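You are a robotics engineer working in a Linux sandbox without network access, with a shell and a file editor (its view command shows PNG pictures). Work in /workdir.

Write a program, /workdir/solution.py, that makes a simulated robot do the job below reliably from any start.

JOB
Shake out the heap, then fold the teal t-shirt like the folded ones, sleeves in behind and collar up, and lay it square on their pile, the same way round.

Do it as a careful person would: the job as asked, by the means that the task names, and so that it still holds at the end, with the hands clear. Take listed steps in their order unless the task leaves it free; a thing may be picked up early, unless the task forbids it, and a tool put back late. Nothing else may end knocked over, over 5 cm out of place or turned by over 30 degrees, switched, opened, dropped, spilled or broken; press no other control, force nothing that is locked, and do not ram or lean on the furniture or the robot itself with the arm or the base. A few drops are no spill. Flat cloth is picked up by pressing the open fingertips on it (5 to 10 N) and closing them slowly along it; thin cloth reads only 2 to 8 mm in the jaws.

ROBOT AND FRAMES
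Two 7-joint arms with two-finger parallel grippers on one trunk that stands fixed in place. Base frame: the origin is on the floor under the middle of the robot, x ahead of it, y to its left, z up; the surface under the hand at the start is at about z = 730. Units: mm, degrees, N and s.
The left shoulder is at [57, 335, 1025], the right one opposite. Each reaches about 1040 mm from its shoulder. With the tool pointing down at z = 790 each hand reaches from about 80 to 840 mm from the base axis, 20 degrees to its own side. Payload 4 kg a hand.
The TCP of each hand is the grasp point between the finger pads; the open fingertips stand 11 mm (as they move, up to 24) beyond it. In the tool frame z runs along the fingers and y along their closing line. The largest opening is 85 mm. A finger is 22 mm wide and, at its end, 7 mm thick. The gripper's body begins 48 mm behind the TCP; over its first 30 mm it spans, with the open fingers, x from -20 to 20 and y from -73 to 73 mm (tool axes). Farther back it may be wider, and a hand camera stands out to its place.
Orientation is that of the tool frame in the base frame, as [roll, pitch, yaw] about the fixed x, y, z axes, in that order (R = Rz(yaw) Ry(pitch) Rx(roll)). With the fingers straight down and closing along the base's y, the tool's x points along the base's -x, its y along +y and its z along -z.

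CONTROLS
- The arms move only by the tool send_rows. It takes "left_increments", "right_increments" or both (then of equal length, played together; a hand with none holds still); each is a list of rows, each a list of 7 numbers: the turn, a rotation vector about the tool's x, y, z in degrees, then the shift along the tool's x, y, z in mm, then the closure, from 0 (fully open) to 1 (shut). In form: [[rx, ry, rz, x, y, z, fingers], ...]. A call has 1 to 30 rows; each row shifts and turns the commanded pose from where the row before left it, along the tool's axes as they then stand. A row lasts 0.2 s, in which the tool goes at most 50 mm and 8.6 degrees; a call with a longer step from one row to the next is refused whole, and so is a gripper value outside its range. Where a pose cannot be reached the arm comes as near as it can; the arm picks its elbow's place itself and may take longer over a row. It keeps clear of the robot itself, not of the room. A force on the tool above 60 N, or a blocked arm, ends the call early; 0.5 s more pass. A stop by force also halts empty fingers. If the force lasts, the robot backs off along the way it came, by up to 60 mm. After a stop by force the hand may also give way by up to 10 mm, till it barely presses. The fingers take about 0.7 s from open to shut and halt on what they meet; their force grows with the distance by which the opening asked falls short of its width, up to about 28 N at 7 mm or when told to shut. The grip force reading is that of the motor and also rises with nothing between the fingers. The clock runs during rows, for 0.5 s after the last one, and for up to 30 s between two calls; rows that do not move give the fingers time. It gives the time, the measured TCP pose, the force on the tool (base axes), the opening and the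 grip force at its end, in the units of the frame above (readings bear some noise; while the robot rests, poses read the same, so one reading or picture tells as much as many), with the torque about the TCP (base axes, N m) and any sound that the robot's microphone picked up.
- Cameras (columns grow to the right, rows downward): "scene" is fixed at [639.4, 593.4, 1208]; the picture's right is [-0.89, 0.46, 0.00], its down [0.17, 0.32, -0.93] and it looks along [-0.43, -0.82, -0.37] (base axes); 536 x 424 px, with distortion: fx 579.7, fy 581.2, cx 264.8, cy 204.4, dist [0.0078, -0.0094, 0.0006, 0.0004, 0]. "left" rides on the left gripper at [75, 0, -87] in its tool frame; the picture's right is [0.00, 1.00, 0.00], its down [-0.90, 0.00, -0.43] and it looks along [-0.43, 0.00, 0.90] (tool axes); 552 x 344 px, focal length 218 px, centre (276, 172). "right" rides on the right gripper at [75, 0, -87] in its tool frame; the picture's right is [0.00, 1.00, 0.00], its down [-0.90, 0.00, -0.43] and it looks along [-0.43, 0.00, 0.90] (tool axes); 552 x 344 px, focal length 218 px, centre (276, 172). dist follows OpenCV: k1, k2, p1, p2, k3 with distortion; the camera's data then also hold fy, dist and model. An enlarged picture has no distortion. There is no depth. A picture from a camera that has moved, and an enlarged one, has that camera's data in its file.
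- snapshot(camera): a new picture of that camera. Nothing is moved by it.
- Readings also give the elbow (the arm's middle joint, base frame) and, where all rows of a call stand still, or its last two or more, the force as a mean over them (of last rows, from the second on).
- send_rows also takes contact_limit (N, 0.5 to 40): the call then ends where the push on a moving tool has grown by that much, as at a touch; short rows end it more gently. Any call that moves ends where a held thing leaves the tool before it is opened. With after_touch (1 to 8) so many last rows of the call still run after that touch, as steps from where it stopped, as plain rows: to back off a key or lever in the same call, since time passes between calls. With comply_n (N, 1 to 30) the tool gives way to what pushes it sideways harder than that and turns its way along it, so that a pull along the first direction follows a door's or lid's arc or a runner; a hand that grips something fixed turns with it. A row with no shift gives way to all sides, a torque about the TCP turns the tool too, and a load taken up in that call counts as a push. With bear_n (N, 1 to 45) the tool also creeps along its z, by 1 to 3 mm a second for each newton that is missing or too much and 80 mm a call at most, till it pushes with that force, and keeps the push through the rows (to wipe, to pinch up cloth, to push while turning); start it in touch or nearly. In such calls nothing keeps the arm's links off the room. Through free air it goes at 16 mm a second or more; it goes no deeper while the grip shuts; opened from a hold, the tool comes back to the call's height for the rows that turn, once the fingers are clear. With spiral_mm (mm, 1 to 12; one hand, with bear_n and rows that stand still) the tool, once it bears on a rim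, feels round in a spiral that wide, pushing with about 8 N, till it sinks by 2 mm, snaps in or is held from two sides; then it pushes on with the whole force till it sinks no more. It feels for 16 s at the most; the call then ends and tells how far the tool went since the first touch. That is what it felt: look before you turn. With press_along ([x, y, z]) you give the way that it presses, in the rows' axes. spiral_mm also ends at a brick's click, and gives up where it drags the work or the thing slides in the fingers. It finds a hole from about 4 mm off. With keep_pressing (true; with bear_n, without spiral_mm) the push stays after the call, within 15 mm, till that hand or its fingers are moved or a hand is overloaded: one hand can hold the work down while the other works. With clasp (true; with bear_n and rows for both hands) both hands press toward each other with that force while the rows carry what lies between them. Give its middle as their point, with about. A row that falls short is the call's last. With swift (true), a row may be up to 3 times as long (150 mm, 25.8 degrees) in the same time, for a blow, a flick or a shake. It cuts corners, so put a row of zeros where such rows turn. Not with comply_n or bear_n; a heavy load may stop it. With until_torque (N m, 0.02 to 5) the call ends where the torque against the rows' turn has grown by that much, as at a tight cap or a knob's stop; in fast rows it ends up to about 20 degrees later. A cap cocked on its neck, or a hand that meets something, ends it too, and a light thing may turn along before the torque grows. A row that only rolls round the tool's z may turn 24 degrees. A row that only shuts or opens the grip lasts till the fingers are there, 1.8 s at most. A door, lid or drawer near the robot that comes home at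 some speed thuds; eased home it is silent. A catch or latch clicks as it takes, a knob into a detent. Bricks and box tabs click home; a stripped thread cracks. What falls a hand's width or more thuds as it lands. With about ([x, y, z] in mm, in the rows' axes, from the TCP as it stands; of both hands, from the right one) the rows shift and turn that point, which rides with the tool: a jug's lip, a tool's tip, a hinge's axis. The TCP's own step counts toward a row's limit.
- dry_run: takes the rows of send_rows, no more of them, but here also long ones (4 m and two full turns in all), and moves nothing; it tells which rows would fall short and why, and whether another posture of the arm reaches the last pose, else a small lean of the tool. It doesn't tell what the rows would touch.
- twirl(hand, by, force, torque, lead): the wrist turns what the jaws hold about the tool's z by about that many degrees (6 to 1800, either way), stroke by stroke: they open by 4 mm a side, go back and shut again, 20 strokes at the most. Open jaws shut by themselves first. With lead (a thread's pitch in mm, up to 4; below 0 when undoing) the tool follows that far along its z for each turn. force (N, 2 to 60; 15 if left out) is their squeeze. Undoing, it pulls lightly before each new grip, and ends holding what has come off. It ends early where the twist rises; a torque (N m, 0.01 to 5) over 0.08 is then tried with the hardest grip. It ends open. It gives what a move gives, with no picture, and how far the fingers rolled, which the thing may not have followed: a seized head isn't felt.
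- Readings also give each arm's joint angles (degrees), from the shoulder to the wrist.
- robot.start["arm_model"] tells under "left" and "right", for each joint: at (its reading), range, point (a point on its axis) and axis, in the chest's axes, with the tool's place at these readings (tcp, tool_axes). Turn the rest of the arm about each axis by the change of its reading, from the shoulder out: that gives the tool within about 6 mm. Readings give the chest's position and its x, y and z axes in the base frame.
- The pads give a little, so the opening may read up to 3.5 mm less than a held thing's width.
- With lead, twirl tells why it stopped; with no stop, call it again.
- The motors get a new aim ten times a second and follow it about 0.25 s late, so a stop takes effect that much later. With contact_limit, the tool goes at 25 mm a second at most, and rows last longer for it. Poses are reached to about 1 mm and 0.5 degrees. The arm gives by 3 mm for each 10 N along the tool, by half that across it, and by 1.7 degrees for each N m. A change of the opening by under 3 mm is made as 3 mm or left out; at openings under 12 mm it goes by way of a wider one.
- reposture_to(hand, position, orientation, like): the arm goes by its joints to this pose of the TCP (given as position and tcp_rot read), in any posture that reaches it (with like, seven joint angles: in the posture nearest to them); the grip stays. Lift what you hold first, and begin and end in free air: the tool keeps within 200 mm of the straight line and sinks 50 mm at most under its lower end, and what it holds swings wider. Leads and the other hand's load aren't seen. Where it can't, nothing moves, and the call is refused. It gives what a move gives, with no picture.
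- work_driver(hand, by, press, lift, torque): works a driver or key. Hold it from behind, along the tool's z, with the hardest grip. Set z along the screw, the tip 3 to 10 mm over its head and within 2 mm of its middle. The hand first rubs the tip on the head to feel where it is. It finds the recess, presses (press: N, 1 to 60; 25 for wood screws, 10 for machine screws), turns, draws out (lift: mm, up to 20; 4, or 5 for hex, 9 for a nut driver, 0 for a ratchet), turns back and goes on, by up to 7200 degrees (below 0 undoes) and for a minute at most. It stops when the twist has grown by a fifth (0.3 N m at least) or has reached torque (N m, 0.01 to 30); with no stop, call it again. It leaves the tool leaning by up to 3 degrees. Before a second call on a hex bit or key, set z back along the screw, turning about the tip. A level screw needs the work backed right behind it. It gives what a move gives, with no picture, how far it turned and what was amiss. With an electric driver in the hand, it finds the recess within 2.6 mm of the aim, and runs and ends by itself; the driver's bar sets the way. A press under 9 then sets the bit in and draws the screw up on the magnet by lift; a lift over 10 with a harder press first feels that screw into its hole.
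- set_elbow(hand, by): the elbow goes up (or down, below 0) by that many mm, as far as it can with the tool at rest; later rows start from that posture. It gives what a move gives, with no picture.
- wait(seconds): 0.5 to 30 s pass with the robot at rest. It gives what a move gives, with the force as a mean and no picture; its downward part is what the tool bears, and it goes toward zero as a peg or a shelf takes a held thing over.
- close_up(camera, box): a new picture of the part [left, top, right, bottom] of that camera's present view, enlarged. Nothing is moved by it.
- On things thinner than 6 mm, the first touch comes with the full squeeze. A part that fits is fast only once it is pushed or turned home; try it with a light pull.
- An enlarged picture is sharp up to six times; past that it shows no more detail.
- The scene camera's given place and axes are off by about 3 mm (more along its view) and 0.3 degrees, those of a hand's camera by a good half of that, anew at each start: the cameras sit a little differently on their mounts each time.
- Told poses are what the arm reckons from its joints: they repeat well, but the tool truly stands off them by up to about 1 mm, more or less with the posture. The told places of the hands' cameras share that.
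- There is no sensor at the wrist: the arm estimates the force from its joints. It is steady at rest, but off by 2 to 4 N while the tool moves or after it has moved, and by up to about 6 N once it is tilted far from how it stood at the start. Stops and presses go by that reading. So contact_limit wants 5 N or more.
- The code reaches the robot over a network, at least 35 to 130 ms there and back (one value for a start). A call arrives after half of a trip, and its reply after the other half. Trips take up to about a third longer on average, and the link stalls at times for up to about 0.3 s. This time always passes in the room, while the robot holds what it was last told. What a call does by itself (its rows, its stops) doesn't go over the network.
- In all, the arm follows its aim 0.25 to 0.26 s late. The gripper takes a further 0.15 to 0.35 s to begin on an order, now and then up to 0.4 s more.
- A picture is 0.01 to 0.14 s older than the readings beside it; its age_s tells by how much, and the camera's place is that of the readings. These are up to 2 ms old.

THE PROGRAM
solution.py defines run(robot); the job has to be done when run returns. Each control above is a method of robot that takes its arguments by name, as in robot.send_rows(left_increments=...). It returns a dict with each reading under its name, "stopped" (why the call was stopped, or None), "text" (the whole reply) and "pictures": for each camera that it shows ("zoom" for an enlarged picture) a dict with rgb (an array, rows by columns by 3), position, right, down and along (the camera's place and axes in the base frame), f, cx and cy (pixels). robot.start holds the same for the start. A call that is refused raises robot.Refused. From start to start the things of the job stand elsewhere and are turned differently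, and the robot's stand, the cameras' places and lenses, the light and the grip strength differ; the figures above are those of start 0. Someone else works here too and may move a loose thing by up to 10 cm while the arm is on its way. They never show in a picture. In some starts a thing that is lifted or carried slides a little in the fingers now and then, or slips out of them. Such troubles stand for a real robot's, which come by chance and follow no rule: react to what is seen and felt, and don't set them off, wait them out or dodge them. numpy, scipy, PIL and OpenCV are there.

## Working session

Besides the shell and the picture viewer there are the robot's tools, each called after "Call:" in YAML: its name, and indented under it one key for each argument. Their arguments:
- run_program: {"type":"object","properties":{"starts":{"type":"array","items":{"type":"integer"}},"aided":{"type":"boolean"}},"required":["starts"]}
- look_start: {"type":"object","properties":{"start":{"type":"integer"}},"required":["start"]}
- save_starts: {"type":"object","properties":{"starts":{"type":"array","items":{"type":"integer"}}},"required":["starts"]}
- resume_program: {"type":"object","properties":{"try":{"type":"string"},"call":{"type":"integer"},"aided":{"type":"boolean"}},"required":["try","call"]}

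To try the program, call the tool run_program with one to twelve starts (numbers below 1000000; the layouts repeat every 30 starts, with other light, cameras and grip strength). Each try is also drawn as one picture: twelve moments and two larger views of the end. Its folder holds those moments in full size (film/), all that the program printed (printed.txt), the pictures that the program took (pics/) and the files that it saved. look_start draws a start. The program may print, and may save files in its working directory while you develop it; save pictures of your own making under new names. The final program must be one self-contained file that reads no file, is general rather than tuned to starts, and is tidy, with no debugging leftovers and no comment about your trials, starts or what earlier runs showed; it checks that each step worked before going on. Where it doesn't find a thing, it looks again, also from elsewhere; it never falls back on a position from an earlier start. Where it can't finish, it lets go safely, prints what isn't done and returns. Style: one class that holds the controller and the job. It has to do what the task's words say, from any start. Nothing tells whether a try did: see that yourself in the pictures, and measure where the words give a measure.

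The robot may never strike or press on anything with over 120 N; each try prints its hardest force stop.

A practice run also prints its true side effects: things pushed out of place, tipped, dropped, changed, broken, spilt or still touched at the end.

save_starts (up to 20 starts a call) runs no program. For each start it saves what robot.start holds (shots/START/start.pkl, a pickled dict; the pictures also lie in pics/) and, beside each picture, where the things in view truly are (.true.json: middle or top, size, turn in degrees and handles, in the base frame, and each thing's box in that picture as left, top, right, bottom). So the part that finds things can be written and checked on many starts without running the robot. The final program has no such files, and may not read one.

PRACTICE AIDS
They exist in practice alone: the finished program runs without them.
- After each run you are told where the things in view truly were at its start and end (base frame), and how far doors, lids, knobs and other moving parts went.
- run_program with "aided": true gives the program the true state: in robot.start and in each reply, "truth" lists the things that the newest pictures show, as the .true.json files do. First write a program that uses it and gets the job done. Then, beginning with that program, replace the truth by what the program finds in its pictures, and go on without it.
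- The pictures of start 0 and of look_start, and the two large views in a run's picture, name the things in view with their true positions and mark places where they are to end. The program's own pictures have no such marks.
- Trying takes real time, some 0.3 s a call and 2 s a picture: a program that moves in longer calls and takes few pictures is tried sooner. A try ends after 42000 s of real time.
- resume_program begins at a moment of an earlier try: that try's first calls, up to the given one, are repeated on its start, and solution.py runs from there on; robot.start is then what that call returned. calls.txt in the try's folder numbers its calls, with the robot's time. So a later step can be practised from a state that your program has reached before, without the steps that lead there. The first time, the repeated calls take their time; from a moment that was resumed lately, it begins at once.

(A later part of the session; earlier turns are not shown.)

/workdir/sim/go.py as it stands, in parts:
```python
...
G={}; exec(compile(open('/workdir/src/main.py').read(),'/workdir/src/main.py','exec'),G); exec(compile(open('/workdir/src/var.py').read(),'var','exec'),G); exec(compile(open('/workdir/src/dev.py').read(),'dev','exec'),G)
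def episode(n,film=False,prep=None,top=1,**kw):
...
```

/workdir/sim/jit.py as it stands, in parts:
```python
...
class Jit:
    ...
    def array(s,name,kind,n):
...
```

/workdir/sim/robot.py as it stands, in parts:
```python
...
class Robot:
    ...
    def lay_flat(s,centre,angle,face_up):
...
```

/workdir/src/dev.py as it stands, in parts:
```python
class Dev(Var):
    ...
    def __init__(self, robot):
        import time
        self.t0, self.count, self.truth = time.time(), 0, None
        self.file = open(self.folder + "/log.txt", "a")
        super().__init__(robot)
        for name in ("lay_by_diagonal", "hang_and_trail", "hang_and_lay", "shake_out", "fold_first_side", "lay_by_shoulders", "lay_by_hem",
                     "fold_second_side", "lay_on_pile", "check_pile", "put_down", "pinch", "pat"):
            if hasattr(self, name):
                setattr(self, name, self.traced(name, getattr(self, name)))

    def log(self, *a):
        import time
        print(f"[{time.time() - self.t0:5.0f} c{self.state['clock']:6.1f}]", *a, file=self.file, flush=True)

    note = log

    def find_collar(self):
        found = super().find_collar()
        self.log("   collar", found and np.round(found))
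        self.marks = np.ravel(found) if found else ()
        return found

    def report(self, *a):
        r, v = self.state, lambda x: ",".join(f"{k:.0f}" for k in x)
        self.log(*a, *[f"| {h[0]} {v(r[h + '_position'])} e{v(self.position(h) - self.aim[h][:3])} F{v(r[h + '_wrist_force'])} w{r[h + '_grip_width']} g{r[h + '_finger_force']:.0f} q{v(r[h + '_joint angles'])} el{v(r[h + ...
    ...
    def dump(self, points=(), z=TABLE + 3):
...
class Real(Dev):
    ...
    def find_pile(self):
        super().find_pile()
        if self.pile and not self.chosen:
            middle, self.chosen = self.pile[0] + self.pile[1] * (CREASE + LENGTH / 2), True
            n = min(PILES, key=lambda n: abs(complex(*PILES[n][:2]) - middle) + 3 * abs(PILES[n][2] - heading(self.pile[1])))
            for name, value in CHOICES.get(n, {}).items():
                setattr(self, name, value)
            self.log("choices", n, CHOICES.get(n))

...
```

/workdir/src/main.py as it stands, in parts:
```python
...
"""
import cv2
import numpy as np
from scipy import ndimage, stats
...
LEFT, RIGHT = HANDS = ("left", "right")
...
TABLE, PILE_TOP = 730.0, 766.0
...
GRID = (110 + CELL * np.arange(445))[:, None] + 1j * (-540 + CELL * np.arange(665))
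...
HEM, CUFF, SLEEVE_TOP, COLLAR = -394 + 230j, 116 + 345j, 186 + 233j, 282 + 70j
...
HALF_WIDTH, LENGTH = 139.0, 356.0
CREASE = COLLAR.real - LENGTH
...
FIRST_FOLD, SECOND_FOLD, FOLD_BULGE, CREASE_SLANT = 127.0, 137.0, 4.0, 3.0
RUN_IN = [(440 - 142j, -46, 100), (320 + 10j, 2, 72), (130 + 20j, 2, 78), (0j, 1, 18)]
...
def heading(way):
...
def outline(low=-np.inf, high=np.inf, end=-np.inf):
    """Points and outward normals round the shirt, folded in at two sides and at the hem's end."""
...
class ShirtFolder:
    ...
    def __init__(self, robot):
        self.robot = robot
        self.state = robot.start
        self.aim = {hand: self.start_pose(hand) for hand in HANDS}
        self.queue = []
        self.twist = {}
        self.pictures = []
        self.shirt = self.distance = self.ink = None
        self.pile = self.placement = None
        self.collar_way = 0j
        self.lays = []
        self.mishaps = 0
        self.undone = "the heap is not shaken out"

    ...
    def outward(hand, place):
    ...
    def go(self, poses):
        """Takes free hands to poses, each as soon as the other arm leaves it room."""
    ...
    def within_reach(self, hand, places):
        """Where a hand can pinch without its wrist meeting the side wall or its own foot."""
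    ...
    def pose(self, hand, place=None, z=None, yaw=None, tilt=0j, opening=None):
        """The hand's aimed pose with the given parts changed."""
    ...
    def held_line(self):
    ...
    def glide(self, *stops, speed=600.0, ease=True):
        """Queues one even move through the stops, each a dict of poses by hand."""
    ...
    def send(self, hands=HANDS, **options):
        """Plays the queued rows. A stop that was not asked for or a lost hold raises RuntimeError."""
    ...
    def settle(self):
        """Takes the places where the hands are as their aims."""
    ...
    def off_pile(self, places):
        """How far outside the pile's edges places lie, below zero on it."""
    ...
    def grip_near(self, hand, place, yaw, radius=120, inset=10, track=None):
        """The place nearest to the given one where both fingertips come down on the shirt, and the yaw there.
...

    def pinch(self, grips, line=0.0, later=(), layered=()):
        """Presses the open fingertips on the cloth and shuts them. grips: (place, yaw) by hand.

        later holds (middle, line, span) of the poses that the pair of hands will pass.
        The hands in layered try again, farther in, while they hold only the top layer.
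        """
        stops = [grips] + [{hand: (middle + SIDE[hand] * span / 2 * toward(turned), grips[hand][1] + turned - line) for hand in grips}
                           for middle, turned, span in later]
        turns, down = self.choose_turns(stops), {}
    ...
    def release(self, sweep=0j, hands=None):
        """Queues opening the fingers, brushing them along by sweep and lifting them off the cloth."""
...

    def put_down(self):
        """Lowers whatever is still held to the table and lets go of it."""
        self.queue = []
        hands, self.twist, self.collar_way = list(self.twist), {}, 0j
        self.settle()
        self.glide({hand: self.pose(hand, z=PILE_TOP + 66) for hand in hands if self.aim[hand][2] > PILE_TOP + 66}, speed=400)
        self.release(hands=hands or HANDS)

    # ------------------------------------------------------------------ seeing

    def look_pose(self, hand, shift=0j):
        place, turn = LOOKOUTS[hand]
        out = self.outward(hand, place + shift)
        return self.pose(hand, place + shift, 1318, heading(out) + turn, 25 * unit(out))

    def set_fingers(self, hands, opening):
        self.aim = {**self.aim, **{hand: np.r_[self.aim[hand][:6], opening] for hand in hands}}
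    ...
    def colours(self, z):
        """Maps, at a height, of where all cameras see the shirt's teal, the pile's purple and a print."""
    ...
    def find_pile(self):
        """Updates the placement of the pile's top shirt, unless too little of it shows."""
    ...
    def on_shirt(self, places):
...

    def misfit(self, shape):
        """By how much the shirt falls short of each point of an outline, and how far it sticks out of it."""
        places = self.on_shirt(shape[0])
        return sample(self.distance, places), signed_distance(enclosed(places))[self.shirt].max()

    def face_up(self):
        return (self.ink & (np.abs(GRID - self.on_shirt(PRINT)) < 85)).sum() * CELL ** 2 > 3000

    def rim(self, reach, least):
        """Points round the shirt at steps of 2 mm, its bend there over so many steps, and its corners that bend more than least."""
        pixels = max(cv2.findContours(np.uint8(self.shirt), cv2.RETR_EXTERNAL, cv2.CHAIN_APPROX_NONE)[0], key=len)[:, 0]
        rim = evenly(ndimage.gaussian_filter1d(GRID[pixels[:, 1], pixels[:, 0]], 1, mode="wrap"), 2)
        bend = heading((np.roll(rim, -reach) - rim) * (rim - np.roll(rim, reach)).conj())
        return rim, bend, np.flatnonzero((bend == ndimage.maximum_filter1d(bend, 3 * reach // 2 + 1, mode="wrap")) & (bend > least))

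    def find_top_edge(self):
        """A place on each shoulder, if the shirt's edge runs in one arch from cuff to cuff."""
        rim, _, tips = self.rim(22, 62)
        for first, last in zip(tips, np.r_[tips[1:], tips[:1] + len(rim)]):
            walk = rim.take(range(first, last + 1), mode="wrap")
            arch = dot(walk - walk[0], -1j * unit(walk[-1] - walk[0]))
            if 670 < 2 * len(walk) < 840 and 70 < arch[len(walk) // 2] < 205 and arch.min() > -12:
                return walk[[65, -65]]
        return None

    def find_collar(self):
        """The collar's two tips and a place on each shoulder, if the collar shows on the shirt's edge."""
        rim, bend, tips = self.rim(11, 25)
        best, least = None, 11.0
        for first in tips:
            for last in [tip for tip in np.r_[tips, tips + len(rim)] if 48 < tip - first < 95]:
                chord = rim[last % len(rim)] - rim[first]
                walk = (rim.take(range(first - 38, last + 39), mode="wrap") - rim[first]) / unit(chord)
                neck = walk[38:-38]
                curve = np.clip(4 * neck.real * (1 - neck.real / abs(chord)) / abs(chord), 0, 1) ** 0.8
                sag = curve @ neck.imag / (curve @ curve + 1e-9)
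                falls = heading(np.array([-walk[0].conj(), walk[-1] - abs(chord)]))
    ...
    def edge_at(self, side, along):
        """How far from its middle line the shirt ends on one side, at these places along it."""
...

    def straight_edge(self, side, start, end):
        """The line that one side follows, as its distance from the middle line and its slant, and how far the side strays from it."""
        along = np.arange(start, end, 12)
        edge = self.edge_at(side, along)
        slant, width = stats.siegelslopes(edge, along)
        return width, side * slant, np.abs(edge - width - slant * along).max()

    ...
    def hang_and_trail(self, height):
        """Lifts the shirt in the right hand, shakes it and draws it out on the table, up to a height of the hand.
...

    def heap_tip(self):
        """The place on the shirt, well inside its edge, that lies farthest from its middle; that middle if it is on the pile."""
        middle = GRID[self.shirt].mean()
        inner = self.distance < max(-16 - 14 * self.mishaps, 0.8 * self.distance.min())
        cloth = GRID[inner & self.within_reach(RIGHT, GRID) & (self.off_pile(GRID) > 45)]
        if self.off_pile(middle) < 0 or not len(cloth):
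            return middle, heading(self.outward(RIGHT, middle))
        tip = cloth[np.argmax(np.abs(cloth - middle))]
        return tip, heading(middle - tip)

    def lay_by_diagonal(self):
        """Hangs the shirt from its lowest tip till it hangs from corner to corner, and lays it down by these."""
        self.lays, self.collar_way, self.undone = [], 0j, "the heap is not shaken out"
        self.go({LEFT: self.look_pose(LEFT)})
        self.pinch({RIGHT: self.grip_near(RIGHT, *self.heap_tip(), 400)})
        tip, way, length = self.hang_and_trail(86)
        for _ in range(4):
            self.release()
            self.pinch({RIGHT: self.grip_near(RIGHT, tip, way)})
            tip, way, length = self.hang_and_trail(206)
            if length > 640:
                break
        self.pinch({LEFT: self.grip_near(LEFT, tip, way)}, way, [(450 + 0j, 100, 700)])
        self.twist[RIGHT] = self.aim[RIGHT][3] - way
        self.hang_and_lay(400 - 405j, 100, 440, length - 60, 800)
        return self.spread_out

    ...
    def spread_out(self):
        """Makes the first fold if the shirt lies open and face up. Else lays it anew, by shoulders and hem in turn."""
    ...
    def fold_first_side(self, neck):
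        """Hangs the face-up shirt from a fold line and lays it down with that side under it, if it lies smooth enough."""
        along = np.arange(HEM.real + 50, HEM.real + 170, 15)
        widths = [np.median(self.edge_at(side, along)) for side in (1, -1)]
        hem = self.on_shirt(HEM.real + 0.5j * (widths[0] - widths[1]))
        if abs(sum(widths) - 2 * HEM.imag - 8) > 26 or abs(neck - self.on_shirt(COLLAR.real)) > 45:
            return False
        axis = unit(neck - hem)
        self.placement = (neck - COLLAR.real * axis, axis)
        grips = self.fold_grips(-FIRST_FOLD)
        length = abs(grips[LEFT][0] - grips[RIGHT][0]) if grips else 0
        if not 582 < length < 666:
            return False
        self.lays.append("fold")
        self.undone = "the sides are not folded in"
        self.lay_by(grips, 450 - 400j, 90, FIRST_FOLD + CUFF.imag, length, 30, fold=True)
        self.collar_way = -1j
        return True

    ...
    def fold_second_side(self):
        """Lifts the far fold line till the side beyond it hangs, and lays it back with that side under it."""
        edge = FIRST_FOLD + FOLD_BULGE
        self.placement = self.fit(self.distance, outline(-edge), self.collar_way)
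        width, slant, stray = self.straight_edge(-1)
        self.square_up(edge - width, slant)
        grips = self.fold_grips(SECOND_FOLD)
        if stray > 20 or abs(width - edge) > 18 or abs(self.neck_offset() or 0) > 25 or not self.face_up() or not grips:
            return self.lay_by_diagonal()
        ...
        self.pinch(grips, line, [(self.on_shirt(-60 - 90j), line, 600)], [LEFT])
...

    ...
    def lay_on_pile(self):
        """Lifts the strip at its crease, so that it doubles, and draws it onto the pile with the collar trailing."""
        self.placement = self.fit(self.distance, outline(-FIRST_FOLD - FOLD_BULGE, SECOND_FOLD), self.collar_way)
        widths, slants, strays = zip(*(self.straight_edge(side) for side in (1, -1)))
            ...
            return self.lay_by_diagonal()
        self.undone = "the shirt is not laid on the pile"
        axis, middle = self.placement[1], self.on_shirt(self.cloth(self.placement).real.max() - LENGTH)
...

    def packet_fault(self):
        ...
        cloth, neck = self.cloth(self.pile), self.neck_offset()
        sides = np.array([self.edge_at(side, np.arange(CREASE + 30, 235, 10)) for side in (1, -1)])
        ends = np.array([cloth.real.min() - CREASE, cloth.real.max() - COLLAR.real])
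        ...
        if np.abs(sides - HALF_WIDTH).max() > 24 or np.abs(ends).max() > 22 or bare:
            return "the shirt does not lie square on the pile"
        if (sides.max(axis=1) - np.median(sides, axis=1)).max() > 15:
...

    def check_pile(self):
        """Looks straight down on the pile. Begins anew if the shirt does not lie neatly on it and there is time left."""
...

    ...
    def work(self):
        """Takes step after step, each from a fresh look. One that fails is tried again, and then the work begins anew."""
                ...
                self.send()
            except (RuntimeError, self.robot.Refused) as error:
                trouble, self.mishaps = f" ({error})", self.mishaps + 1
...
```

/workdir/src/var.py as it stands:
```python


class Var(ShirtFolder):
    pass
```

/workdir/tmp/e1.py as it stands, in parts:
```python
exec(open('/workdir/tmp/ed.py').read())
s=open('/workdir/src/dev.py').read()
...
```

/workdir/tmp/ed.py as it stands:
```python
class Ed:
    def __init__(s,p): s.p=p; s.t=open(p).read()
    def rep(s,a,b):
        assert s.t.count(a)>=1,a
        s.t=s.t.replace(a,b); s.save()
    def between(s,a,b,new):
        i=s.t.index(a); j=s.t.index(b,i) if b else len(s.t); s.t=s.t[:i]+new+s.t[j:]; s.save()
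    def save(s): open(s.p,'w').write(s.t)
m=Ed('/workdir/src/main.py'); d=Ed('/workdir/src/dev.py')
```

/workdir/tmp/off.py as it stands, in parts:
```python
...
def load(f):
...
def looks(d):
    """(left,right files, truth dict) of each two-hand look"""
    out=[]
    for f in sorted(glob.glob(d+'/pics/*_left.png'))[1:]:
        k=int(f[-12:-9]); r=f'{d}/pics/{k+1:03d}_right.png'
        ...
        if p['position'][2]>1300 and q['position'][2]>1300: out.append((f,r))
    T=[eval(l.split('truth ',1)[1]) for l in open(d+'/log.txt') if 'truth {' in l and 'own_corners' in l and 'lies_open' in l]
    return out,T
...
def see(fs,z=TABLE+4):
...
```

```bash
cd /workdir; cat > tmp/e3.py <<'E'
exec(open('/workdir/tmp/ed.py').read())
m.rep('''    def straight_edge(self, side, start, end):''','''    def straight_edge(self, side):''')
m.rep('along = np.arange(start, end, 12)','along = np.arange(HEM.real + 30, 215, 12)')
m.rep('''import cv2
''','''from contextlib import suppress

import cv2
''')
m.between('    def put_down','    # ------------------------------------------------------------------ seeing','''    def put_down(self):
        """Lowers whatever is still held to the table and lets go of it, also if the way down is blocked."""
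        hands, self.twist, self.queue, self.collar_way = list(self.twist), {}, [], 0j
        with suppress(*self.troubles):
            self.settle()
            self.glide({hand: self.pose(hand, z=min(self.aim[hand][2], PILE_TOP + 66)) for hand in hands}, speed=400)
            self.send()
        with suppress(*self.troubles):
            self.settle()
            self.release(hands=hands or HANDS)
            self.send()

''')
m.rep('''        self.state = robot.start
''','''        self.troubles = (RuntimeError, robot.Refused)
        self.state = robot.start
''')
m.rep('except (RuntimeError, self.robot.Refused) as error','except self.troubles as error')
m.rep('''        self.collar_way = -1j
''','')
m.rep('outline(-edge), self.collar_way)','outline(-edge), -1j)')
m.rep('SECOND_FOLD), self.collar_way)','SECOND_FOLD), -1j)')
m.rep('"the shirt is not laid on the pile"','"the shirt does not lie square on the pile"')
m.between('        sides = np.array([self.edge_at(side, np.arange(CREASE','    def check_pile','''        edges = np.array([self.edge_at(side, np.arange(CREASE + 30, 220, 10)) for side in (1, -1)])
        usual, widest = np.median(edges, axis=1), np.array([cloth.imag.max(), -cloth.imag.min()])
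        errors = np.r_[edges.min(axis=1) - HALF_WIDTH, widest - HALF_WIDTH, cloth.real.min() - CREASE, cloth.real.max() - COLLAR.real]
        bare = ndimage.binary_opening(self.colours(PILE_TOP - 6)[1] & (self.distance > 25), iterations=2)
        if not self.face_up() or neck is None or abs(neck - (usual[0] - usual[1]) / 2) > 25:
            return "the collar does not show in the middle on top"
        if np.abs(errors).max() > 23 or bare.any():
            return "the shirt does not lie square on the pile"
        if (widest - usual).max() > 15:
            return "a part of the shirt sticks out"
        return None

''')
s=d.t
d.rep('"shake_out"','"spread_out"'); d.rep(', "pat")',')')
d.between('    def misfit','    def pinch','''    def misfit(self, shape):
        gaps, beyond = super().misfit(shape)
        self.log(f"   misfit {np.round(self.placement[0])} {heading(self.placement[1]):.0f} within12 {(np.abs(gaps) < 12).mean():.2f} within25 {(np.abs(gaps) < 25).mean():.2f} max {gaps.max():.0f} beyond {beyond:.0f} up {self.face_up()}")
        self.dump(self.on_shirt(shape[0]))
        return gaps, beyond

    def straight_edge(self, side):
        found = super().straight_edge(side)
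        self.log(f"   edge: {side} width {found[0]:.0f} slant {found[1]:.3f} stray {found[2]:.0f}")
        return found

    def neck_offset(self):
        found = super().neck_offset()
        self.log("   neck:", found and round(found))
        return found

    def fold_grips(self, width):
        grips = super().fold_grips(width)
        along = np.arange(HEM.real + 50, HEM.real + 170, 15)
        self.log(f"first: widths {np.round([np.median(self.edge_at(side, along)) for side in (1, -1)])} length {abs(grips[LEFT][0] - grips[RIGHT][0]) if grips else 0:.0f}")
        return grips

    def pull_taut(self, longest):
        self.send()
        span = self.held_line()[2]
        found = super().pull_taut(longest)
        self.log(f"taut from {span:.0f} at {self.held_line()[2]:.0f}")
        return found

    def packet_fault(self):
        fault = super().packet_fault()
        along, cloth = np.linspace(CREASE + 20, 225, 8), self.cloth(self.pile)
        self.log(f"pile: x {cloth.real.min() - CREASE:.0f} {cloth.real.max() - COLLAR.real:.0f} R {np.round(self.edge_at(-1, along))} {-cloth.imag.min():.0f} L {np.round(self.edge_at(1, along))} {cloth.imag.max():.0f}", fault)
        return fault

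''')
d.rep("    note = log\n\n","")
d.rep("setattr(self, name, value)\n            self.log","globals()[name] = value\n            self.log")
E
python3 tmp/e3.py; cat > tmp/t3.py <<'E'
from off import *
import sys
for run in sys.argv[1:]:
  for d in sorted(glob.glob(f'/workdir/runs/{run}_start*')):
    log=open(d+'/log.txt').read(); k=log.count('pile: x')
    if not k: continue
    L,T=looks(d); s=see(L[-3]); s.find_pile()
    if not s.pile: s=see(L[0]); s.find_pile()
    s.pictures=[load(sorted(glob.glob(d+'/pics/*_left.png'))[-k if run=='012' else -1])]
    f=s.packet_fault(); cloth=s.cloth(s.pile); edges = np.array([s.edge_at(side, np.arange(CREASE + 30, 220, 10)) for side in (1, -1)]); n=s.neck_offset()
    print(d[14:],'L',edges[0].min().round(),np.median(edges[0]).round(),cloth.imag.max().round(),'R',edges[1].min().round(),np.median(edges[1]).round(),-cloth.imag.min().round(),'x',round(cloth.real.min()-CREASE),round(cloth.real.max()-COLLAR.real),'neck',n and round(n),f)
E
cd tmp; python3 t3.py 012 013
```

```text
012_start12 L 124.0 128.0 136.0 R 142.0 153.0 171.0 x 7 4 neck -18 the shirt does not lie square on the pile
012_start13 L 116.0 122.0 130.0 R 133.0 151.0 167.0 x 10 22 neck None the collar does not show in the middle on top
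012_start14 L 117.0 122.0 126.0 R 126.0 147.0 172.0 x 1 7 neck -15 the shirt does not lie square on the pile
012_start15 L 126.0 130.0 138.0 R 128.0 148.0 154.0 x 12 27 neck None the collar does not show in the middle on top
012_start16 L 121.0 127.0 133.0 R 126.0 142.0 161.0 x 7 7 neck -2 a part of the shirt sticks out
012_start18 L 126.0 130.0 133.0 R 147.0 151.0 160.0 x 12 30 neck 28 the collar does not show in the middle on top
012_start19 L 128.0 134.0 142.0 R 128.0 134.0 143.0 x 7 16 neck None the collar does not show in the middle on top
012_start20 L 135.0 137.0 141.0 R 144.0 149.0 158.0 x 8 19 neck None the collar does not show in the middle on top
012_start21 L 124.0 130.0 142.0 R 133.0 145.0 150.0 x 1 8 neck None the collar does not show in the middle on top
012_start23 L 125.0 131.0 137.0 R 128.0 151.0 169.0 x 0 10 neck 13 the shirt does not lie square on the pile
013_start0 L 134.0 141.0 155.0 R 134.0 166.0 180.0 x 6 -6 neck 32 the collar does not show in the middle on top
013_start10 L 137.0 139.0 148.0 R 136.0 143.0 157.0 x 7 5 neck 8 None
013_start22 L 139.0 143.0 147.0 R 144.0 153.0 163.0 x -5 6 neck -7 the shirt does not lie square on the pile
013_start25 L 133.0 137.0 139.0 R 131.0 146.0 164.0 x 3 10 neck 4 the shirt does not lie square on the pile
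013_start26 L 148.0 156.0 164.0 R 130.0 135.0 142.0 x 4 11 neck 38 the collar does not show in the middle on top
013_start27 L 147.0 149.0 156.0 R 123.0 126.0 140.0 x -1 10 neck 16 None
013_start29 L 137.0 139.0 145.0 R 141.0 148.0 161.0 x 10 7 neck 10 None
013_start3 L 143.0 146.0 148.0 R 135.0 140.0 150.0 x 2 6 neck 16 None
013_start5 L 140.0 142.0 149.0 R 132.0 133.0 145.0 x 2 17 neck 23 None
```

```bash
cd /workdir; python3 - <<'E'
exec(open('/workdir/tmp/ed.py').read())
d.between('A, B, C, D =',None,'''A = dict()
B = dict(RUN_IN=[(402 - 90j, -50, 100), (285 + 20j, -4, 72), (130 + 25j, -1, 78), (0j, 0, 18)], CREASE_SLANT=2.5)
C = dict(RUN_IN=[(430 - 100j, -48, 100), (310 + 15j, 0, 90), (130 + 18j, 1, 70), (0j, 0, 18)], CREASE_SLANT=2.0)
CHOICES = dict(zip((1, 2, 4, 6, 7, 8, 11, 24, 28, 17, 0, 20), (A, B, C, B, A, C, A, B, C, A, B, C)))
''')
E
cat > sim/fl.py <<'E'
from go import *
def prep(r,s):
    r.lay_flat(np.array([650,-100])+r.rs.uniform(-10,10,2),-12+r.rs.uniform(-3,3),True); s.collar_way=1+0j
    real=s.lay_by_diagonal
    def first(): s.lay_by_diagonal=real; return s.spread_out()
    s.lay_by_diagonal=first; G['LAST_STEP']=float(os.environ.get('T',130)); G['LAST_REDO']=float(os.environ.get('R',0))
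    if os.environ.get('R'): f=s.packet_fault; s.packet_fault=lambda:f() or 'forced'
    s.work()
for n in eval(sys.argv[1]): episode(n,prep=prep,heap=False,cloth=dict(bend=11),film=bool(os.environ.get('R')))
E
cd sim; (CLS=Real R=200 T=170 timeout 550 python3 fl.py "[20,3]" 2>&1 | cut -c1-400 | tail) & CLS=Real timeout 500 python3 fl.py "[1,2,4]" 2>&1 | cut -c1-300 | tail; wait; cd ..; grep -h "choices\|pile: \|##\|XX\|edge:\|neck:\|first:" tmp/sim/{1,2,4}/log.txt | cut -c1-200;  awk '/check_pile/,0' tmp/sim/20/log.txt | grep -v snap | cut -c1-230 | head -30
```

```text
Not done: the shirt does not lie square on the pile.
1 {'ok': False, 'edges': [-17.0, 11.0, -9.0, 55.0], 'neck': [145.0, 19.0], 'up': 0.95, 'top': 1.0, 'wob': 55, 'zmax': 823, 't': 133, 'awake': 29, 'calls': 35} 17s []
Not done: the shirt does not lie square on the pile.
2 {'ok': False, 'edges': [-5.0, 5.0, -12.0, 39.0], 'neck': [141.0, 10.0], 'up': 0.95, 'top': 1.0, 'wob': 37, 'zmax': 824, 't': 133, 'awake': 29, 'calls': 35} 18s []
4 {'ok': False, 'edges': [-14.0, -3.0, -26.0, 27.0], 'neck': [130.0, 11.0], 'up': 0.96, 'top': 1.0, 'wob': 45, 'zmax': 817, 't': 133, 'awake': 29, 'calls': 35} 18s []
      (left took uv [(-200, -120), (-200, -80), (-120, -120), (-120, -80)] )
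      (right took uv [(80, -120), (80, -80), (200, -120), (200, -80)] )
      (right took uv [(-40, 80), (-40, 120), (0, 120)] )
      (right took uv [(120, -400), (160, -400), (160, -360), (200, -360), (200, -320), (240, -360)] )
      (right took uv [(-320, 120), (-280, 120)] )
      (right took uv [(160, -400), (160, -360), (200, -400), (200, -360), (200, -320)] )
      (right took uv [(-320, 120), (-280, 120), (-280, 160)] )
      (left took uv [(200, -400), (200, -360), (240, -400), (240, -360), (240, -320)] )
Not done: the heap is not shaken out.
3 {'ok': False, 'edges': [57.0, 12.0, -674.0, -274.0], 'neck': [120.0, -614.0], 'up': -0.85, 'top': 0.54, 'wob': 162, 'zmax': 777, 't': 249, 'awake': 90, 'calls': 66} 54s ['right closes without pressing', 'SELF left finger right fore -2 at [ 410.  330. 1340.] [373. ']
[    1 c  11.9] choices 1 {}
[    1 c  11.9] first: widths [228. 227.] length 608
[    6 c  52.0]    edge: -1 width 127 slant 0.006 stray 2
[    6 c  52.0] first: widths [224. 130.] length 593
[    6 c  52.0]    neck: -9
[    9 c  88.8]    edge: 1 width 141 slant 0.018 stray 6
[    9 c  88.8]    edge: -1 width 139 slant 0.024 stray 4
[   17 c 133.7]    neck: 22
[   17 c 133.7] pile: x -9 3 R [148. 138. 131. 128. 124. 119. 116. 112.] 148 L [151. 154. 158. 161. 166. 180. 169. 151.] 182 the shirt does not lie square on the pile
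[    1 c  11.9] choices 2 {'RUN_IN': [((402-90j), -50, 100), ((285+20j), -4, 72), ((130+25j), -1, 78), (0j, 0, 18)], 'CREASE_SLANT': 2.5}
[    1 c  11.9] first: widths [230. 230.] length 613
[    5 c  51.8]    edge: -1 width 131 slant -0.003 stray 4
[    5 c  51.8] first: widths [227. 131.] length 599
[    5 c  51.8]    neck: -2
[    9 c  88.6]    edge: 1 width 142 slant 0.000 stray 2
[    9 c  88.6]    edge: -1 width 135 slant 0.005 stray 2
[   18 c 133.3]    neck: 8
[   18 c 133.3] pile: x -2 -3 R [124. 142. 147. 145. 142. 128. 118. 116.] 148 L [151. 157. 155. 156. 156. 160. 163. 159.] 167 the shirt does not lie square on the pile
[    1 c  11.9] choices 4 {'RUN_IN': [((430-100j), -48, 100), ((310+15j), 0, 90), ((130+18j), 1, 70), (0j, 0, 18)], 'CREASE_SLANT': 2.0}
[    1 c  11.9] first: widths [230. 229.] length 606
[    6 c  51.8]    edge: -1 width 131 slant -0.008 stray 4
[    6 c  51.8] first: widths [226. 131.] length 601
[    6 c  51.8]    neck: 2
[   10 c  88.6]    edge: 1 width 138 slant -0.006 stray 4
[   10 c  88.6]    edge: -1 width 133 slant 0.001 stray 7
[   18 c 133.5]    neck: 9
[   18 c 133.5] pile: x -9 -6 R [145. 152. 155. 155. 150. 141. 128. 119.] 157 L [149. 156. 155. 156. 150. 151. 152. 155.] 157 None
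[   19 c 128.5] >> check_pile 
[   19 c 134.8] went left | l 428,484,1340 e0,0,0 F-0,-1,-2 w85.0 g0 q-19,1,5,56,-1,99,1 el-0,-1,-0 | r 412,-81,1340 e-0,0,-0 F-0,1,-0 w85.0 g0 q39,5,5,50,-1,99,-18 el-0,-1,0
[   19 c 134.8]    collar [[701.+510.j 655.+637.j]
 [698.+451.j 500.+672.j]]
[   19 c 134.8]    neck: -5
[   19 c 134.8] pile: x 2 -2 R [146. 145. 149. 146. 141. 137. 133. 132.] 152 L [145. 148. 150. 154. 152. 150. 147. 139.] 154 None
[   19 c 140.9] went left | l 410,330,1340 e0,-0,0 F-2,-1,-2 w85.0 g0 q4,-6,4,62,0,99,1 el-0,3,-1 | r 412,-81,1340 e-0,0,-0 F-3,-2,-0 w85.0 g0 q39,5,5,50,-1,99,-18 el-0,-1,0
[   20 c 140.9] >> lay_by_diagonal 
[   20 c 140.9] >> pinch ({'right': ((468+490j), (63))},)
[   20 c 147.2] went right | l 410,330,1340 e0,-0,0 F-1,-1,-0 w85.0 g0 q4,-6,4,62,0,99,1 el-0,3,-1 | r 461,476,904 e0,0,0 F0,-0,2 w85.0 g0 q67,68,14,29,-17,44,6 el-13,8,10
[   20 c 148.4] sent 3 | l 410,330,1340 e-0,0,-0 F1,0,-2 w85.0 g0 q4,-6,4,62,0,99,1 el-0,3,-1 | r 461,477,794 e-0,-0,-0 F-1,3,0 w40.0 g0 q66,76,14,30,-18,37,6 el-12,9,10
[   21 c 151.3] sent 11 bear_n | l 410,330,1340 e0,0,0 F2,0,1 w85.0 g0 q4,-6,4,62,0,99,1 el-0,3,-1 | r 462,479,794 e1,2,0 F-2,1,10 w8.5 g20 q66,76,14,29,-18,37,6 el-12,9,10
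[   21 c 151.3] >> hang_and_trail (86,)
[   21 c 151.3]    ## SELF left finger right fore -3 at [ 410.  330. 1340.] [468. 468. 912.]
[   25 c 157.5] sent 28 | l 410,330,1340 e0,0,0 F-1,-1,-0 w85.0 g0 q4,-6,4,62,0,99,1 el-0,3,-1 | r 329,-390,841 e-1,0,1 F3,0,-0 w8.5 g20 q14,19,33,135,-20,31,24 el13,57,-4
[   25 c 157.5] >> pinch ({'right': ((500-82j), (56))},)
[   26 c 159.7] sent 7 | l 410,330,1340 e0,0,0 F0,0,-0 w85.0 g0 q4,-6,4,62,0,99,1 el-0,3,-1 | r 330,-390,976 e0,0,0 F-1,2,-0 w40.0 g0 q28,-0,41,121,0,59,2 el0,2,-0
[   26 c 165.6] went right | l 410,330,1340 e0,0,0 F-2,2,1 w85.0 g0 q4,-6,4,62,0,99,1 el-0,3,-1 | r 500,-82,910 e0,0,0 F-0,2,0 w40.0 g0 q32,33,4,86,-2,60,29 el-2,5,2
[   26 c 167.1] sent 4 | l 410,330,1340 e0,0,0 F-1,-1,-1 w85.0 g0 q4,-6,4,62,0,99,1 el-0,3,-1 | r 500,-82,763 e0,0,0 F2,2,-0 w40.0 g0 q31,46,3,94,-4,40,30 el-0,6,2
[   27 c 169.5] sent 9 bear_n | l 410,330,1340 e0,0,0 F-0,0,0 w85.0 g0 q4,-6,4,62,0,99,1 el-0,3,-1 | r 500,-82,757 e-0,0,-6 F-1,-1,7 w5.5 g20 q31,46,3,94,-4,40,30 el-0,6,2
[   27 c 169.5] >> hang_and_trail (206,)
[   32 c 175.6] sent 27 | l 410,330,1340 e-0,-0,0 F2,-1,-0 w85.0 g0 q4,-6,4,62,0,99,1 el-0,3,-1 | r 330,-390,960 e-0,0,0 F-2,0,-1 w5.5 g20 q13,2,26,123,-1,56,3 el1,6,-0
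[   32 c 175.6] >> pinch ({'left': ((580+128j), (56))}, (56), [((450+0j), 100, 700)])
[   32 c 181.7] went left | l 580,128,910 e0,0,0 F4,0,1 w85.0 g0 q23,40,4,74,-3,66,-75 el-1,-6,3 | r 330,-390,960 e-0,0,0 F-2,0,2 w5.5 g20 q13,2,26,123,-1,56,3 el1,6,-0
[   33 c 183.1] sent 4 | l 580,128,763 e0,0,0 F1,-1,2 w40.0 g0 q23,51,3,82,-4,47,-74 el-0,-6,3 | r 330,-390,960 e0,0,0 F-1,1,-0 w5.5 g20 q13,2,26,122,-1,56,3 el1,6,-0
[   33 c 185.5] sent 9 bear_n | l 580,128,757 e-0,0,-6 F-1,-2,8 w5.5 g20 q23,51,3,82,-4,47,-74 el-0,-6,3 | r 330,-390,960 e0,0,0 F1,2,-2 w5.5 g20 q13,2,26,122,-1,56,3 el1,6,-0
[   33 c 185.5] >> hang_and_lay ((400-405j), 100, 440, (657), 800)
[   34 c 187.6] sent 7 | l 534,359,1190 e0,0,0 F-1,-2,1 w5.5 g20 q6,23,18,51,-7,105,-91 el2,-24,0 | r 644,-289,1190 e-0,-0,-0 F0,0,-1 w5.5 g20 q10,36,19,31,-13,104,33 el-2,21,2
[   35 c 190.5] sent 8 contact_limit | l 523,420,1190 e0,0,0 F-1,-9,-3 w5.5 g20 q-1,23,19,52,-8,105,-84 el5,-26,-0 | r 655,-350,1190 e0,0,0 F-0,8,-1 w5.5 g20 q3,37,19,29,-14,105,39 el-1,21,2
[   35 c 190.5] taut from 657 at 781
```

```bash
cd /workdir; python3 - <<'E'
exec(open('/workdir/tmp/ed.py').read())
m.between('    def heap_tip','        tip, way, length = self.hang_and_trail(86)','''    def take_off_pile(self, place):
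        """Pinches the shirt at a place on the pile and draws it onto the table."""
        self.go({RIGHT: self.look_pose(RIGHT, -250j)})
        self.pinch({LEFT: self.grip_near(LEFT, place, heading(self.outward(LEFT, place)))})
        self.glide(*({LEFT: self.pose(LEFT, stop, TABLE + rise, heading(self.outward(LEFT, stop)))}
                     for stop, rise in ((place, 340), (560 + 0j, 340), (580 - 140j, 70))), speed=400)
        self.release()

    def lay_by_diagonal(self):
        """Hangs the shirt from its lowest tip till it hangs from corner to corner, and lays it down by these."""
        self.lays, self.collar_way, self.undone = [], 0j, "the heap is not shaken out"
        middle = GRID[self.shirt].mean()
        if self.off_pile(middle) < 0:
            self.take_off_pile(middle)
            return self.lay_by_diagonal
        inner = self.distance < max(-16 - 14 * self.mishaps, 0.8 * self.distance.min())
        cloth = GRID[inner & self.within_reach(RIGHT, GRID) & (self.off_pile(GRID) > 45)]
        tip = cloth[np.argmax(np.abs(cloth - middle))] if len(cloth) else middle
        self.go({LEFT: self.look_pose(LEFT)})
        self.pinch({RIGHT: self.grip_near(RIGHT, tip, heading(middle - tip), 400)})
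''')
d.rep('"put_down", "pinch")','"put_down", "pinch", "take_off_pile")')
E
cd sim; (CLS=Real R=200 T=150 timeout 550 python3 fl.py "[20,5]" 2>&1 | grep -v took| cut -c1-300 | tail) & CLS=Real R=200 T=150 timeout 500 python3 fl.py "[3,25]" 2>&1 | grep -v took | cut -c1-300 | tail; wait; cd ..;  awk '/take_off/,0' tmp/sim/20/log.txt | grep -v snap | cut -c1-230 | head -12; python3 tmp/sh.py tmp/sim/%d "[20,5,3,25]" 3 "-3:"
```

```text
Not done: the heap is not shaken out.
20 {'ok': False, 'edges': [-85.0, -160.0, -527.0, -364.0], 'neck': [-210.0, -535.0], 'up': 0.06, 'top': 0.23, 'wob': 71, 'zmax': 837, 't': 162, 'awake': 38, 'calls': 41} 26s ['left closes without pressing']
Not done: the heap is not shaken out (the left hand is empty).
5 {'ok': False, 'edges': [-15.0, -2.0, -30.0, 19.0], 'neck': [132.0, -3.0], 'up': 0.96, 'top': 1.0, 'wob': 39, 'zmax': 820, 't': 158, 'awake': 29, 'calls': 42} 19s ['left closes without pressing']
Not done: the heap is not shaken out.
3 {'ok': False, 'edges': [224.0, 96.0, -477.0, -311.0], 'neck': [154.0, -532.0], 'up': 0.18, 'top': 0.35, 'wob': 101, 'zmax': 850, 't': 160, 'awake': 36, 'calls': 41} 24s ['left closes without pressing']
Not done: the heap is not shaken out.
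25 {'ok': False, 'edges': [180.0, 73.0, -545.0, -367.0], 'neck': [142.0, -617.0], 'up': 0.25, 'top': 0.38, 'wob': 68, 'zmax': 842, 't': 160, 'awake': 36, 'calls': 41} 25s ['left closes without pressing']
[   20 c 140.9] >> take_off_pile ((498+548j),)
[   20 c 147.2] went right | l 410,330,1340 e0,-0,0 F-1,-1,-0 w85.0 g0 q4,-6,4,62,0,99,1 el-0,3,-1 | r 410,-325,1340 e0,-0,0 F0,-0,2 w85.0 g0 q5,-6,4,62,0,99,-18 el0,-3,-1
[   20 c 147.2] >> pinch ({'left': ((498+548j), (25))},)
[   20 c 153.1] went left | l 498,548,910 e0,0,0 F1,0,-2 w85.0 g0 q-24,32,4,90,-2,59,3 el3,-6,0 | r 410,-325,1340 e0,-0,0 F-1,3,0 w85.0 g0 q5,-6,4,62,0,99,-18 el0,-3,-1
[   20 c 153.1]    ## left closes without pressing
[   21 c 154.4] sent 3 | l 498,548,799 e0,0,0 F2,0,2 w40.0 g20 q-24,41,3,96,-3,42,4 el3,-6,0 | r 410,-325,1340 e-0,0,-0 F-1,1,2 w85.0 g0 q5,-6,4,62,0,99,-18 el0,-3,-1
[   22 c 156.8] sent 9 bear_n | l 498,548,801 e-0,0,2 F-1,-1,8 w10.0 g20 q-24,41,3,96,-3,42,4 el3,-6,0 | r 410,-325,1340 e0,0,0 F3,-0,-0 w85.0 g0 q5,-6,4,62,0,99,-18 el0,-3,-1
[   25 c 162.1] sent 23 | l 578,-138,960 e-0,-0,0 F-1,1,-2 w40.0 g0 q39,58,-15,29,13,88,-4 el18,20,7 | r 410,-325,1340 e0,0,0 F-1,0,1 w85.0 g0 q5,-6,4,62,0,99,-18 el0,-3,-1
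```

```bash
cd /workdir; cat src/main.py src/var.py src/dev.py > solution.py; python3 -m pyflakes src/main.py 2>/dev/null; python3 -c "import ast;ast.parse(open('solution.py').read())"
```

```text
(no output)
```

Call:
run_program:
  starts: [61,62,64,66,67,68,71,84,88,77,60,80]
  aided: true

```text
start 61: the program ran to its end; ended at 335 s after 125 calls; force stops 0; side effects: none; picture: runs/014_start61/film.png
truly, at the start (base frame, mm): teal t-shirt middle [430.0, 28.0, 784.0], its own corners (two of the hem, then the upper outer ends) [[348.0, 67.0, 732.0], [373.0, 50.0, 732.0], [342.0, -20.0, 756.0], [353.0, -13.0, 731.0]], the middle of its top edge [460.0, 19.0, 817.0], 10% lying open; folded purple t-shirt middle [446.0, 415.0, 759.0], turned -86.0 degrees; folded grey t-shirt middle [461.0, 424.0, 739.0], turned -88.0 degrees
truly, at the end (base frame, mm): teal t-shirt middle [443.0, 411.0, 780.0], its own corners (two of the hem, then the upper outer ends) [[601.0, 516.0, 771.0], [589.0, 335.0, 780.0], [540.0, 445.0, 775.0], [485.0, 347.0, 787.0]], the middle of its top edge [615.0, 443.0, 771.0], 29% lying open

start 62: the program ran to its end; ended at 162 s after 52 calls; force stops 0; side effects: none; picture: runs/014_start62/film.png
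truly, at the start (base frame, mm): teal t-shirt middle [430.0, 53.0, 774.0], its own corners (two of the hem, then the upper outer ends) [[336.0, 45.0, 733.0], [440.0, 71.0, 732.0], [349.0, -72.0, 742.0], [361.0, 112.0, 731.0]], the middle of its top edge [539.0, 21.0, 734.0], 12% lying open; folded purple t-shirt middle [512.0, 457.0, 759.0], turned -95.0 degrees; folded grey t-shirt middle [528.0, 454.0, 739.0], turned -97.0 degrees
truly, at the end (base frame, mm): teal t-shirt middle [414.0, -70.0, 740.0], its own corners (two of the hem, then the upper outer ends) [[275.0, 331.0, 741.0], [588.0, 59.0, 734.0], [411.0, -395.0, 742.0], [575.0, 77.0, 731.0]], the middle of its top edge [524.0, -265.0, 732.0], 42% lying open

start 64: the program ran to its end; ended at 152 s after 52 calls; force stops 0; side effects: none; picture: runs/014_start64/film.png
truly, at the start (base frame, mm): teal t-shirt middle [446.0, 7.0, 774.0], its own corners (two of the hem, then the upper outer ends) [[540.0, 15.0, 733.0], [436.0, -11.0, 732.0], [527.0, 133.0, 742.0], [515.0, -52.0, 731.0]], the middle of its top edge [337.0, 39.0, 734.0], 12% lying open; folded purple t-shirt middle [419.0, 481.0, 759.0], turned -91.0 degrees; folded grey t-shirt middle [436.0, 483.0, 739.0], turned -93.0 degrees
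truly, at the end (base frame, mm): teal t-shirt middle [385.0, -59.0, 740.0], its own corners (two of the hem, then the upper outer ends) [[428.0, -420.0, 737.0], [503.0, -69.0, 736.0], [318.0, 269.0, 734.0], [643.0, -88.0, 731.0]], the middle of its top edge [380.0, 187.0, 733.0], 41% lying open

start 66: the program ran to its end; ended at 211 s after 63 calls; force stops 0; side effects: none; picture: runs/014_start66/film.png
truly, at the start (base frame, mm): teal t-shirt middle [430.0, 28.0, 784.0], its own corners (two of the hem, then the upper outer ends) [[348.0, 67.0, 732.0], [373.0, 50.0, 732.0], [342.0, -20.0, 756.0], [353.0, -13.0, 731.0]], the middle of its top edge [460.0, 19.0, 817.0], 10% lying open; folded purple t-shirt middle [457.0, 441.0, 759.0], turned -76.0 degrees
truly, at the end (base frame, mm): teal t-shirt middle [505.0, -45.0, 739.0], its own corners (two of the hem, then the upper outer ends) [[351.0, 77.0, 746.0], [305.0, 176.0, 747.0], [804.0, 125.0, 739.0], [520.0, -206.0, 731.0]], the middle of its top edge [756.0, -206.0, 732.0], 60% lying open

start 67: the program ran to its end; ended at 293 s after 115 calls; force stops 0; side effects: none; picture: runs/014_start67/film.png
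truly, at the start (base frame, mm): teal t-shirt middle [430.0, 29.0, 784.0], its own corners (two of the hem, then the upper outer ends) [[348.0, 68.0, 732.0], [373.0, 50.0, 732.0], [342.0, -20.0, 756.0], [353.0, -13.0, 731.0]], the middle of its top edge [460.0, 19.0, 817.0], 10% lying open; folded purple t-shirt middle [463.0, 459.0, 759.0], turned -103.0 degrees; folded grey t-shirt middle [478.0, 464.0, 739.0], turned -106.0 degrees
truly, at the end (base frame, mm): teal t-shirt middle [459.0, 457.0, 781.0], its own corners (two of the hem, then the upper outer ends) [[617.0, 455.0, 779.0], [613.0, 339.0, 771.0], [496.0, 430.0, 787.0], [491.0, 390.0, 781.0]], the middle of its top edge [623.0, 420.0, 775.0], 28% lying open

start 68: the program ran to its end; ended at 259 s after 89 calls; force stops 0; side effects: none; picture: runs/014_start68/film.png
truly, at the start (base frame, mm): teal t-shirt middle [446.0, 32.0, 784.0], its own corners (two of the hem, then the upper outer ends) [[528.0, -7.0, 732.0], [503.0, 10.0, 732.0], [534.0, 80.0, 756.0], [523.0, 73.0, 731.0]], the middle of its top edge [416.0, 41.0, 817.0], 10% lying open; folded purple t-shirt middle [425.0, 383.0, 759.0], turned -85.0 degrees; folded grey t-shirt middle [440.0, 393.0, 739.0], turned -87.0 degrees
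truly, at the end (base frame, mm): teal t-shirt middle [487.0, -195.0, 752.0], its own corners (two of the hem, then the upper outer ends) [[490.0, 137.0, 754.0], [507.0, 164.0, 740.0], [617.0, -309.0, 738.0], [523.0, -394.0, 736.0]], the middle of its top edge [513.0, -467.0, 737.0], 26% lying open

start 71: the program ran to its end; ended at 309 s after 129 calls; force stops 0; side effects: none; picture: runs/014_start71/film.png
truly, at the start (base frame, mm): teal t-shirt middle [446.0, 32.0, 784.0], its own corners (two of the hem, then the upper outer ends) [[528.0, -7.0, 732.0], [503.0, 11.0, 732.0], [534.0, 80.0, 756.0], [523.0, 73.0, 731.0]], the middle of its top edge [416.0, 42.0, 817.0], 10% lying open; folded purple t-shirt middle [458.0, 427.0, 759.0], turned -89.0 degrees; folded grey t-shirt middle [476.0, 433.0, 739.0], turned -91.0 degrees
truly, at the end (base frame, mm): teal t-shirt middle [556.0, 3.0, 759.0], its own corners (two of the hem, then the upper outer ends) [[574.0, 294.0, 760.0], [574.0, 259.0, 737.0], [584.0, 18.0, 731.0], [544.0, -97.0, 774.0]], the middle of its top edge [580.0, -105.0, 742.0], 19% lying open

start 84: the program ran to its end; ended at 202 s after 70 calls; force stops 0; side effects: none; picture: runs/014_start84/film.png
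truly, at the start (base frame, mm): teal t-shirt middle [446.0, 8.0, 774.0], its own corners (two of the hem, then the upper outer ends) [[540.0, 15.0, 733.0], [436.0, -11.0, 732.0], [527.0, 133.0, 742.0], [515.0, -52.0, 731.0]], the middle of its top edge [337.0, 39.0, 734.0], 12% lying open; folded purple t-shirt middle [468.0, 419.0, 759.0], turned -104.0 degrees; folded grey t-shirt middle [483.0, 424.0, 739.0], turned -106.0 degrees
truly, at the end (base frame, mm): teal t-shirt middle [394.0, 33.0, 741.0], its own corners (two of the hem, then the upper outer ends) [[421.0, -395.0, 732.0], [631.0, -84.0, 738.0], [318.0, 282.0, 733.0], [567.0, 20.0, 731.0]], the middle of its top edge [314.0, 287.0, 732.0], 48% lying open

start 88: the program ran to its end; ended at 233 s after 78 calls; force stops 0; side effects: none; picture: runs/014_start88/film.png
truly, at the start (base frame, mm): teal t-shirt middle [430.0, 29.0, 784.0], its own corners (two of the hem, then the upper outer ends) [[348.0, 68.0, 732.0], [373.0, 50.0, 732.0], [342.0, -20.0, 756.0], [353.0, -13.0, 731.0]], the middle of its top edge [460.0, 19.0, 817.0], 10% lying open; folded purple t-shirt middle [464.0, 526.0, 759.0], turned -80.0 degrees; folded grey t-shirt middle [478.0, 542.0, 739.0], turned -83.0 degrees
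truly, at the end (base frame, mm): teal t-shirt middle [423.0, -45.0, 738.0], its own corners (two of the hem, then the upper outer ends) [[265.0, 351.0, 732.0], [572.0, 55.0, 745.0], [399.0, -420.0, 754.0], [571.0, 118.0, 731.0]], the middle of its top edge [588.0, -229.0, 732.0], 50% lying open

start 77: the program ran to its end; ended at 241 s after 83 calls; force stops 0; side effects: none; picture: runs/014_start77/film.png
truly, at the start (base frame, mm): teal t-shirt middle [430.0, 53.0, 774.0], its own corners (two of the hem, then the upper outer ends) [[336.0, 45.0, 733.0], [440.0, 71.0, 732.0], [349.0, -73.0, 742.0], [361.0, 112.0, 731.0]], the middle of its top edge [539.0, 21.0, 734.0], 12% lying open; folded purple t-shirt middle [458.0, 455.0, 759.0], turned -75.0 degrees; folded grey t-shirt middle [470.0, 465.0, 739.0], turned -77.0 degrees
truly, at the end (base frame, mm): teal t-shirt middle [583.0, -53.0, 735.0], its own corners (two of the hem, then the upper outer ends) [[946.0, -271.0, 735.0], [848.0, 182.0, 732.0], [461.0, 169.0, 731.0], [393.0, -308.0, 736.0]], the middle of its top edge [270.0, -48.0, 732.0], 88% lying open

start 60: the program ran to its end; ended at 229 s after 85 calls; force stops 1, the hardest at 79 N; side effects: none; picture: runs/014_start60/film.png
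truly, at the start (base frame, mm): teal t-shirt middle [446.0, 8.0, 774.0], its own corners (two of the hem, then the upper outer ends) [[540.0, 15.0, 733.0], [436.0, -11.0, 732.0], [527.0, 133.0, 742.0], [515.0, -52.0, 731.0]], the middle of its top edge [337.0, 39.0, 734.0], 12% lying open; folded purple t-shirt middle [466.0, 400.0, 759.0], turned -86.0 degrees; folded grey t-shirt middle [482.0, 408.0, 739.0], turned -89.0 degrees
truly, at the end (base frame, mm): teal t-shirt middle [553.0, -95.0, 734.0], its own corners (two of the hem, then the upper outer ends) [[925.0, -271.0, 733.0], [870.0, 190.0, 732.0], [311.0, 133.0, 732.0], [425.0, -336.0, 731.0]], the middle of its top edge [264.0, -132.0, 736.0], 92% lying open

start 80: the program ran to its end; ended at 344 s after 129 calls; force stops 0; side effects: none; picture: runs/014_start80/film.png
truly, at the start (base frame, mm): teal t-shirt middle [430.0, 29.0, 784.0], its own corners (two of the hem, then the upper outer ends) [[348.0, 68.0, 732.0], [373.0, 50.0, 732.0], [342.0, -20.0, 756.0], [353.0, -13.0, 731.0]], the middle of its top edge [460.0, 19.0, 817.0], 10% lying open; folded purple t-shirt middle [516.0, 516.0, 759.0], turned -70.0 degrees; folded grey t-shirt middle [526.0, 521.0, 739.0], turned -73.0 degrees
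truly, at the end (base frame, mm): teal t-shirt middle [512.0, 502.0, 781.0], its own corners (two of the hem, then the upper outer ends) [[647.0, 613.0, 778.0], [670.0, 467.0, 778.0], [570.0, 576.0, 777.0], [573.0, 465.0, 782.0]], the middle of its top edge [673.0, 564.0, 771.0], 28% lying open
```

```bash
cd /workdir; python3 tmp/seq.py 014; for n in 61 62 64 66 67 68 71 84 88 77 60 80; do echo "== $n $(tail -1 runs/014_start$n/log.txt | cut -c1-16) $(grep -o ">> [a-z_]*\|XX.*" runs/014_start$n/log.txt | grep -v "pinch\|hang_and_lay\|spread" | sed 's/>> //; s/hang_and_trail/t/; s/lay_by_//; s/fold_//' | tr '\n' ' ' | cut -c1-330)"; grep -o "pile: x.*" runs/014_start$n/log.txt | cut -c1-190; done; python3 tmp/sh.py runs/014_start%d "[62,64,66,84,88]" 8 "0:16"
```

```text
014_start60 D760 Sn Hf Sn Hf
014_start61 D751 Sf Sf Hn (236 227 602) F1 F2 (231 131 613) P
014_start62 D726 D756
014_start64 D702 D701
014_start66 D759 D732 Hn
014_start67 D783 Sf Hn (235 235 623) F1 F2 (246 132 619) P
014_start68 D753 Sf Hn (235 233 609) F1 F2 (245 133 615) XX
014_start71 D775 Sn Hf (234 232 609) F1 F2 (241 131 623) P
014_start77 D755 Sn Hn Sn Hf
014_start80 D766 Sf Hn (235 231 618) XX XX XX (235 230 598) F1 F2 (233 131 629) P
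014_start84 D772 Sn D774
014_start88 D754 D758 D800
== 61 [ 9006 c 334.3]  diagonal t t shoulders shoulders hem first_side second_side lay_on_pile 
== 62 [ 8088 c 161.9]  diagonal t t shoulders diagonal t t 
== 64 [ 7873 c 151.8]  diagonal t t shoulders diagonal t t 
== 66 [ 7733 c 210.1]  diagonal t t shoulders diagonal t t hem 
== 67 [ 8593 c 293.1]  diagonal t t shoulders first_side hem first_side second_side lay_on_pile check_pile 
pile: x 8 1 R [129. 141. 139. 141. 143. 145. 149. 152.] 152 L [132. 138. 136. 137. 136. 138. 140. 140.] 141 None
== 68 [ 7724 c 258.1]  diagonal t t shoulders hem first_side second_side XX second_side RuntimeError('the left hand is empty') put_down 
== 71 [ 8597 c 308.2]  diagonal t t shoulders hem first_side second_side lay_on_pile check_pile diagonal take_off_pile 
pile: x 4 16 R [121. 135. 132. 132. 136. 137. 143. 147.] 153 L [145. 145. 147. 151. 152. 152. 156. 156.] 157 a part of the shirt sticks out
== 84 [ 7874 c 201.1]  diagonal t t shoulders shoulders diagonal t t 
== 88 [ 8563 c 232.9]  diagonal t t shoulders hem diagonal t t shoulders diagonal t t 
== 77 [ 7925 c 241.0]  diagonal t t shoulders hem shoulders hem 
== 60 [ 7569 c 228.4]  diagonal t t shoulders hem shoulders hem put_down 
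== 80 [ 9072 c 343.6]  diagonal t t shoulders first_side hem first_side XX first_side RuntimeError('the left hand is empty') put_down first_side second_side lay_on_pile 
```

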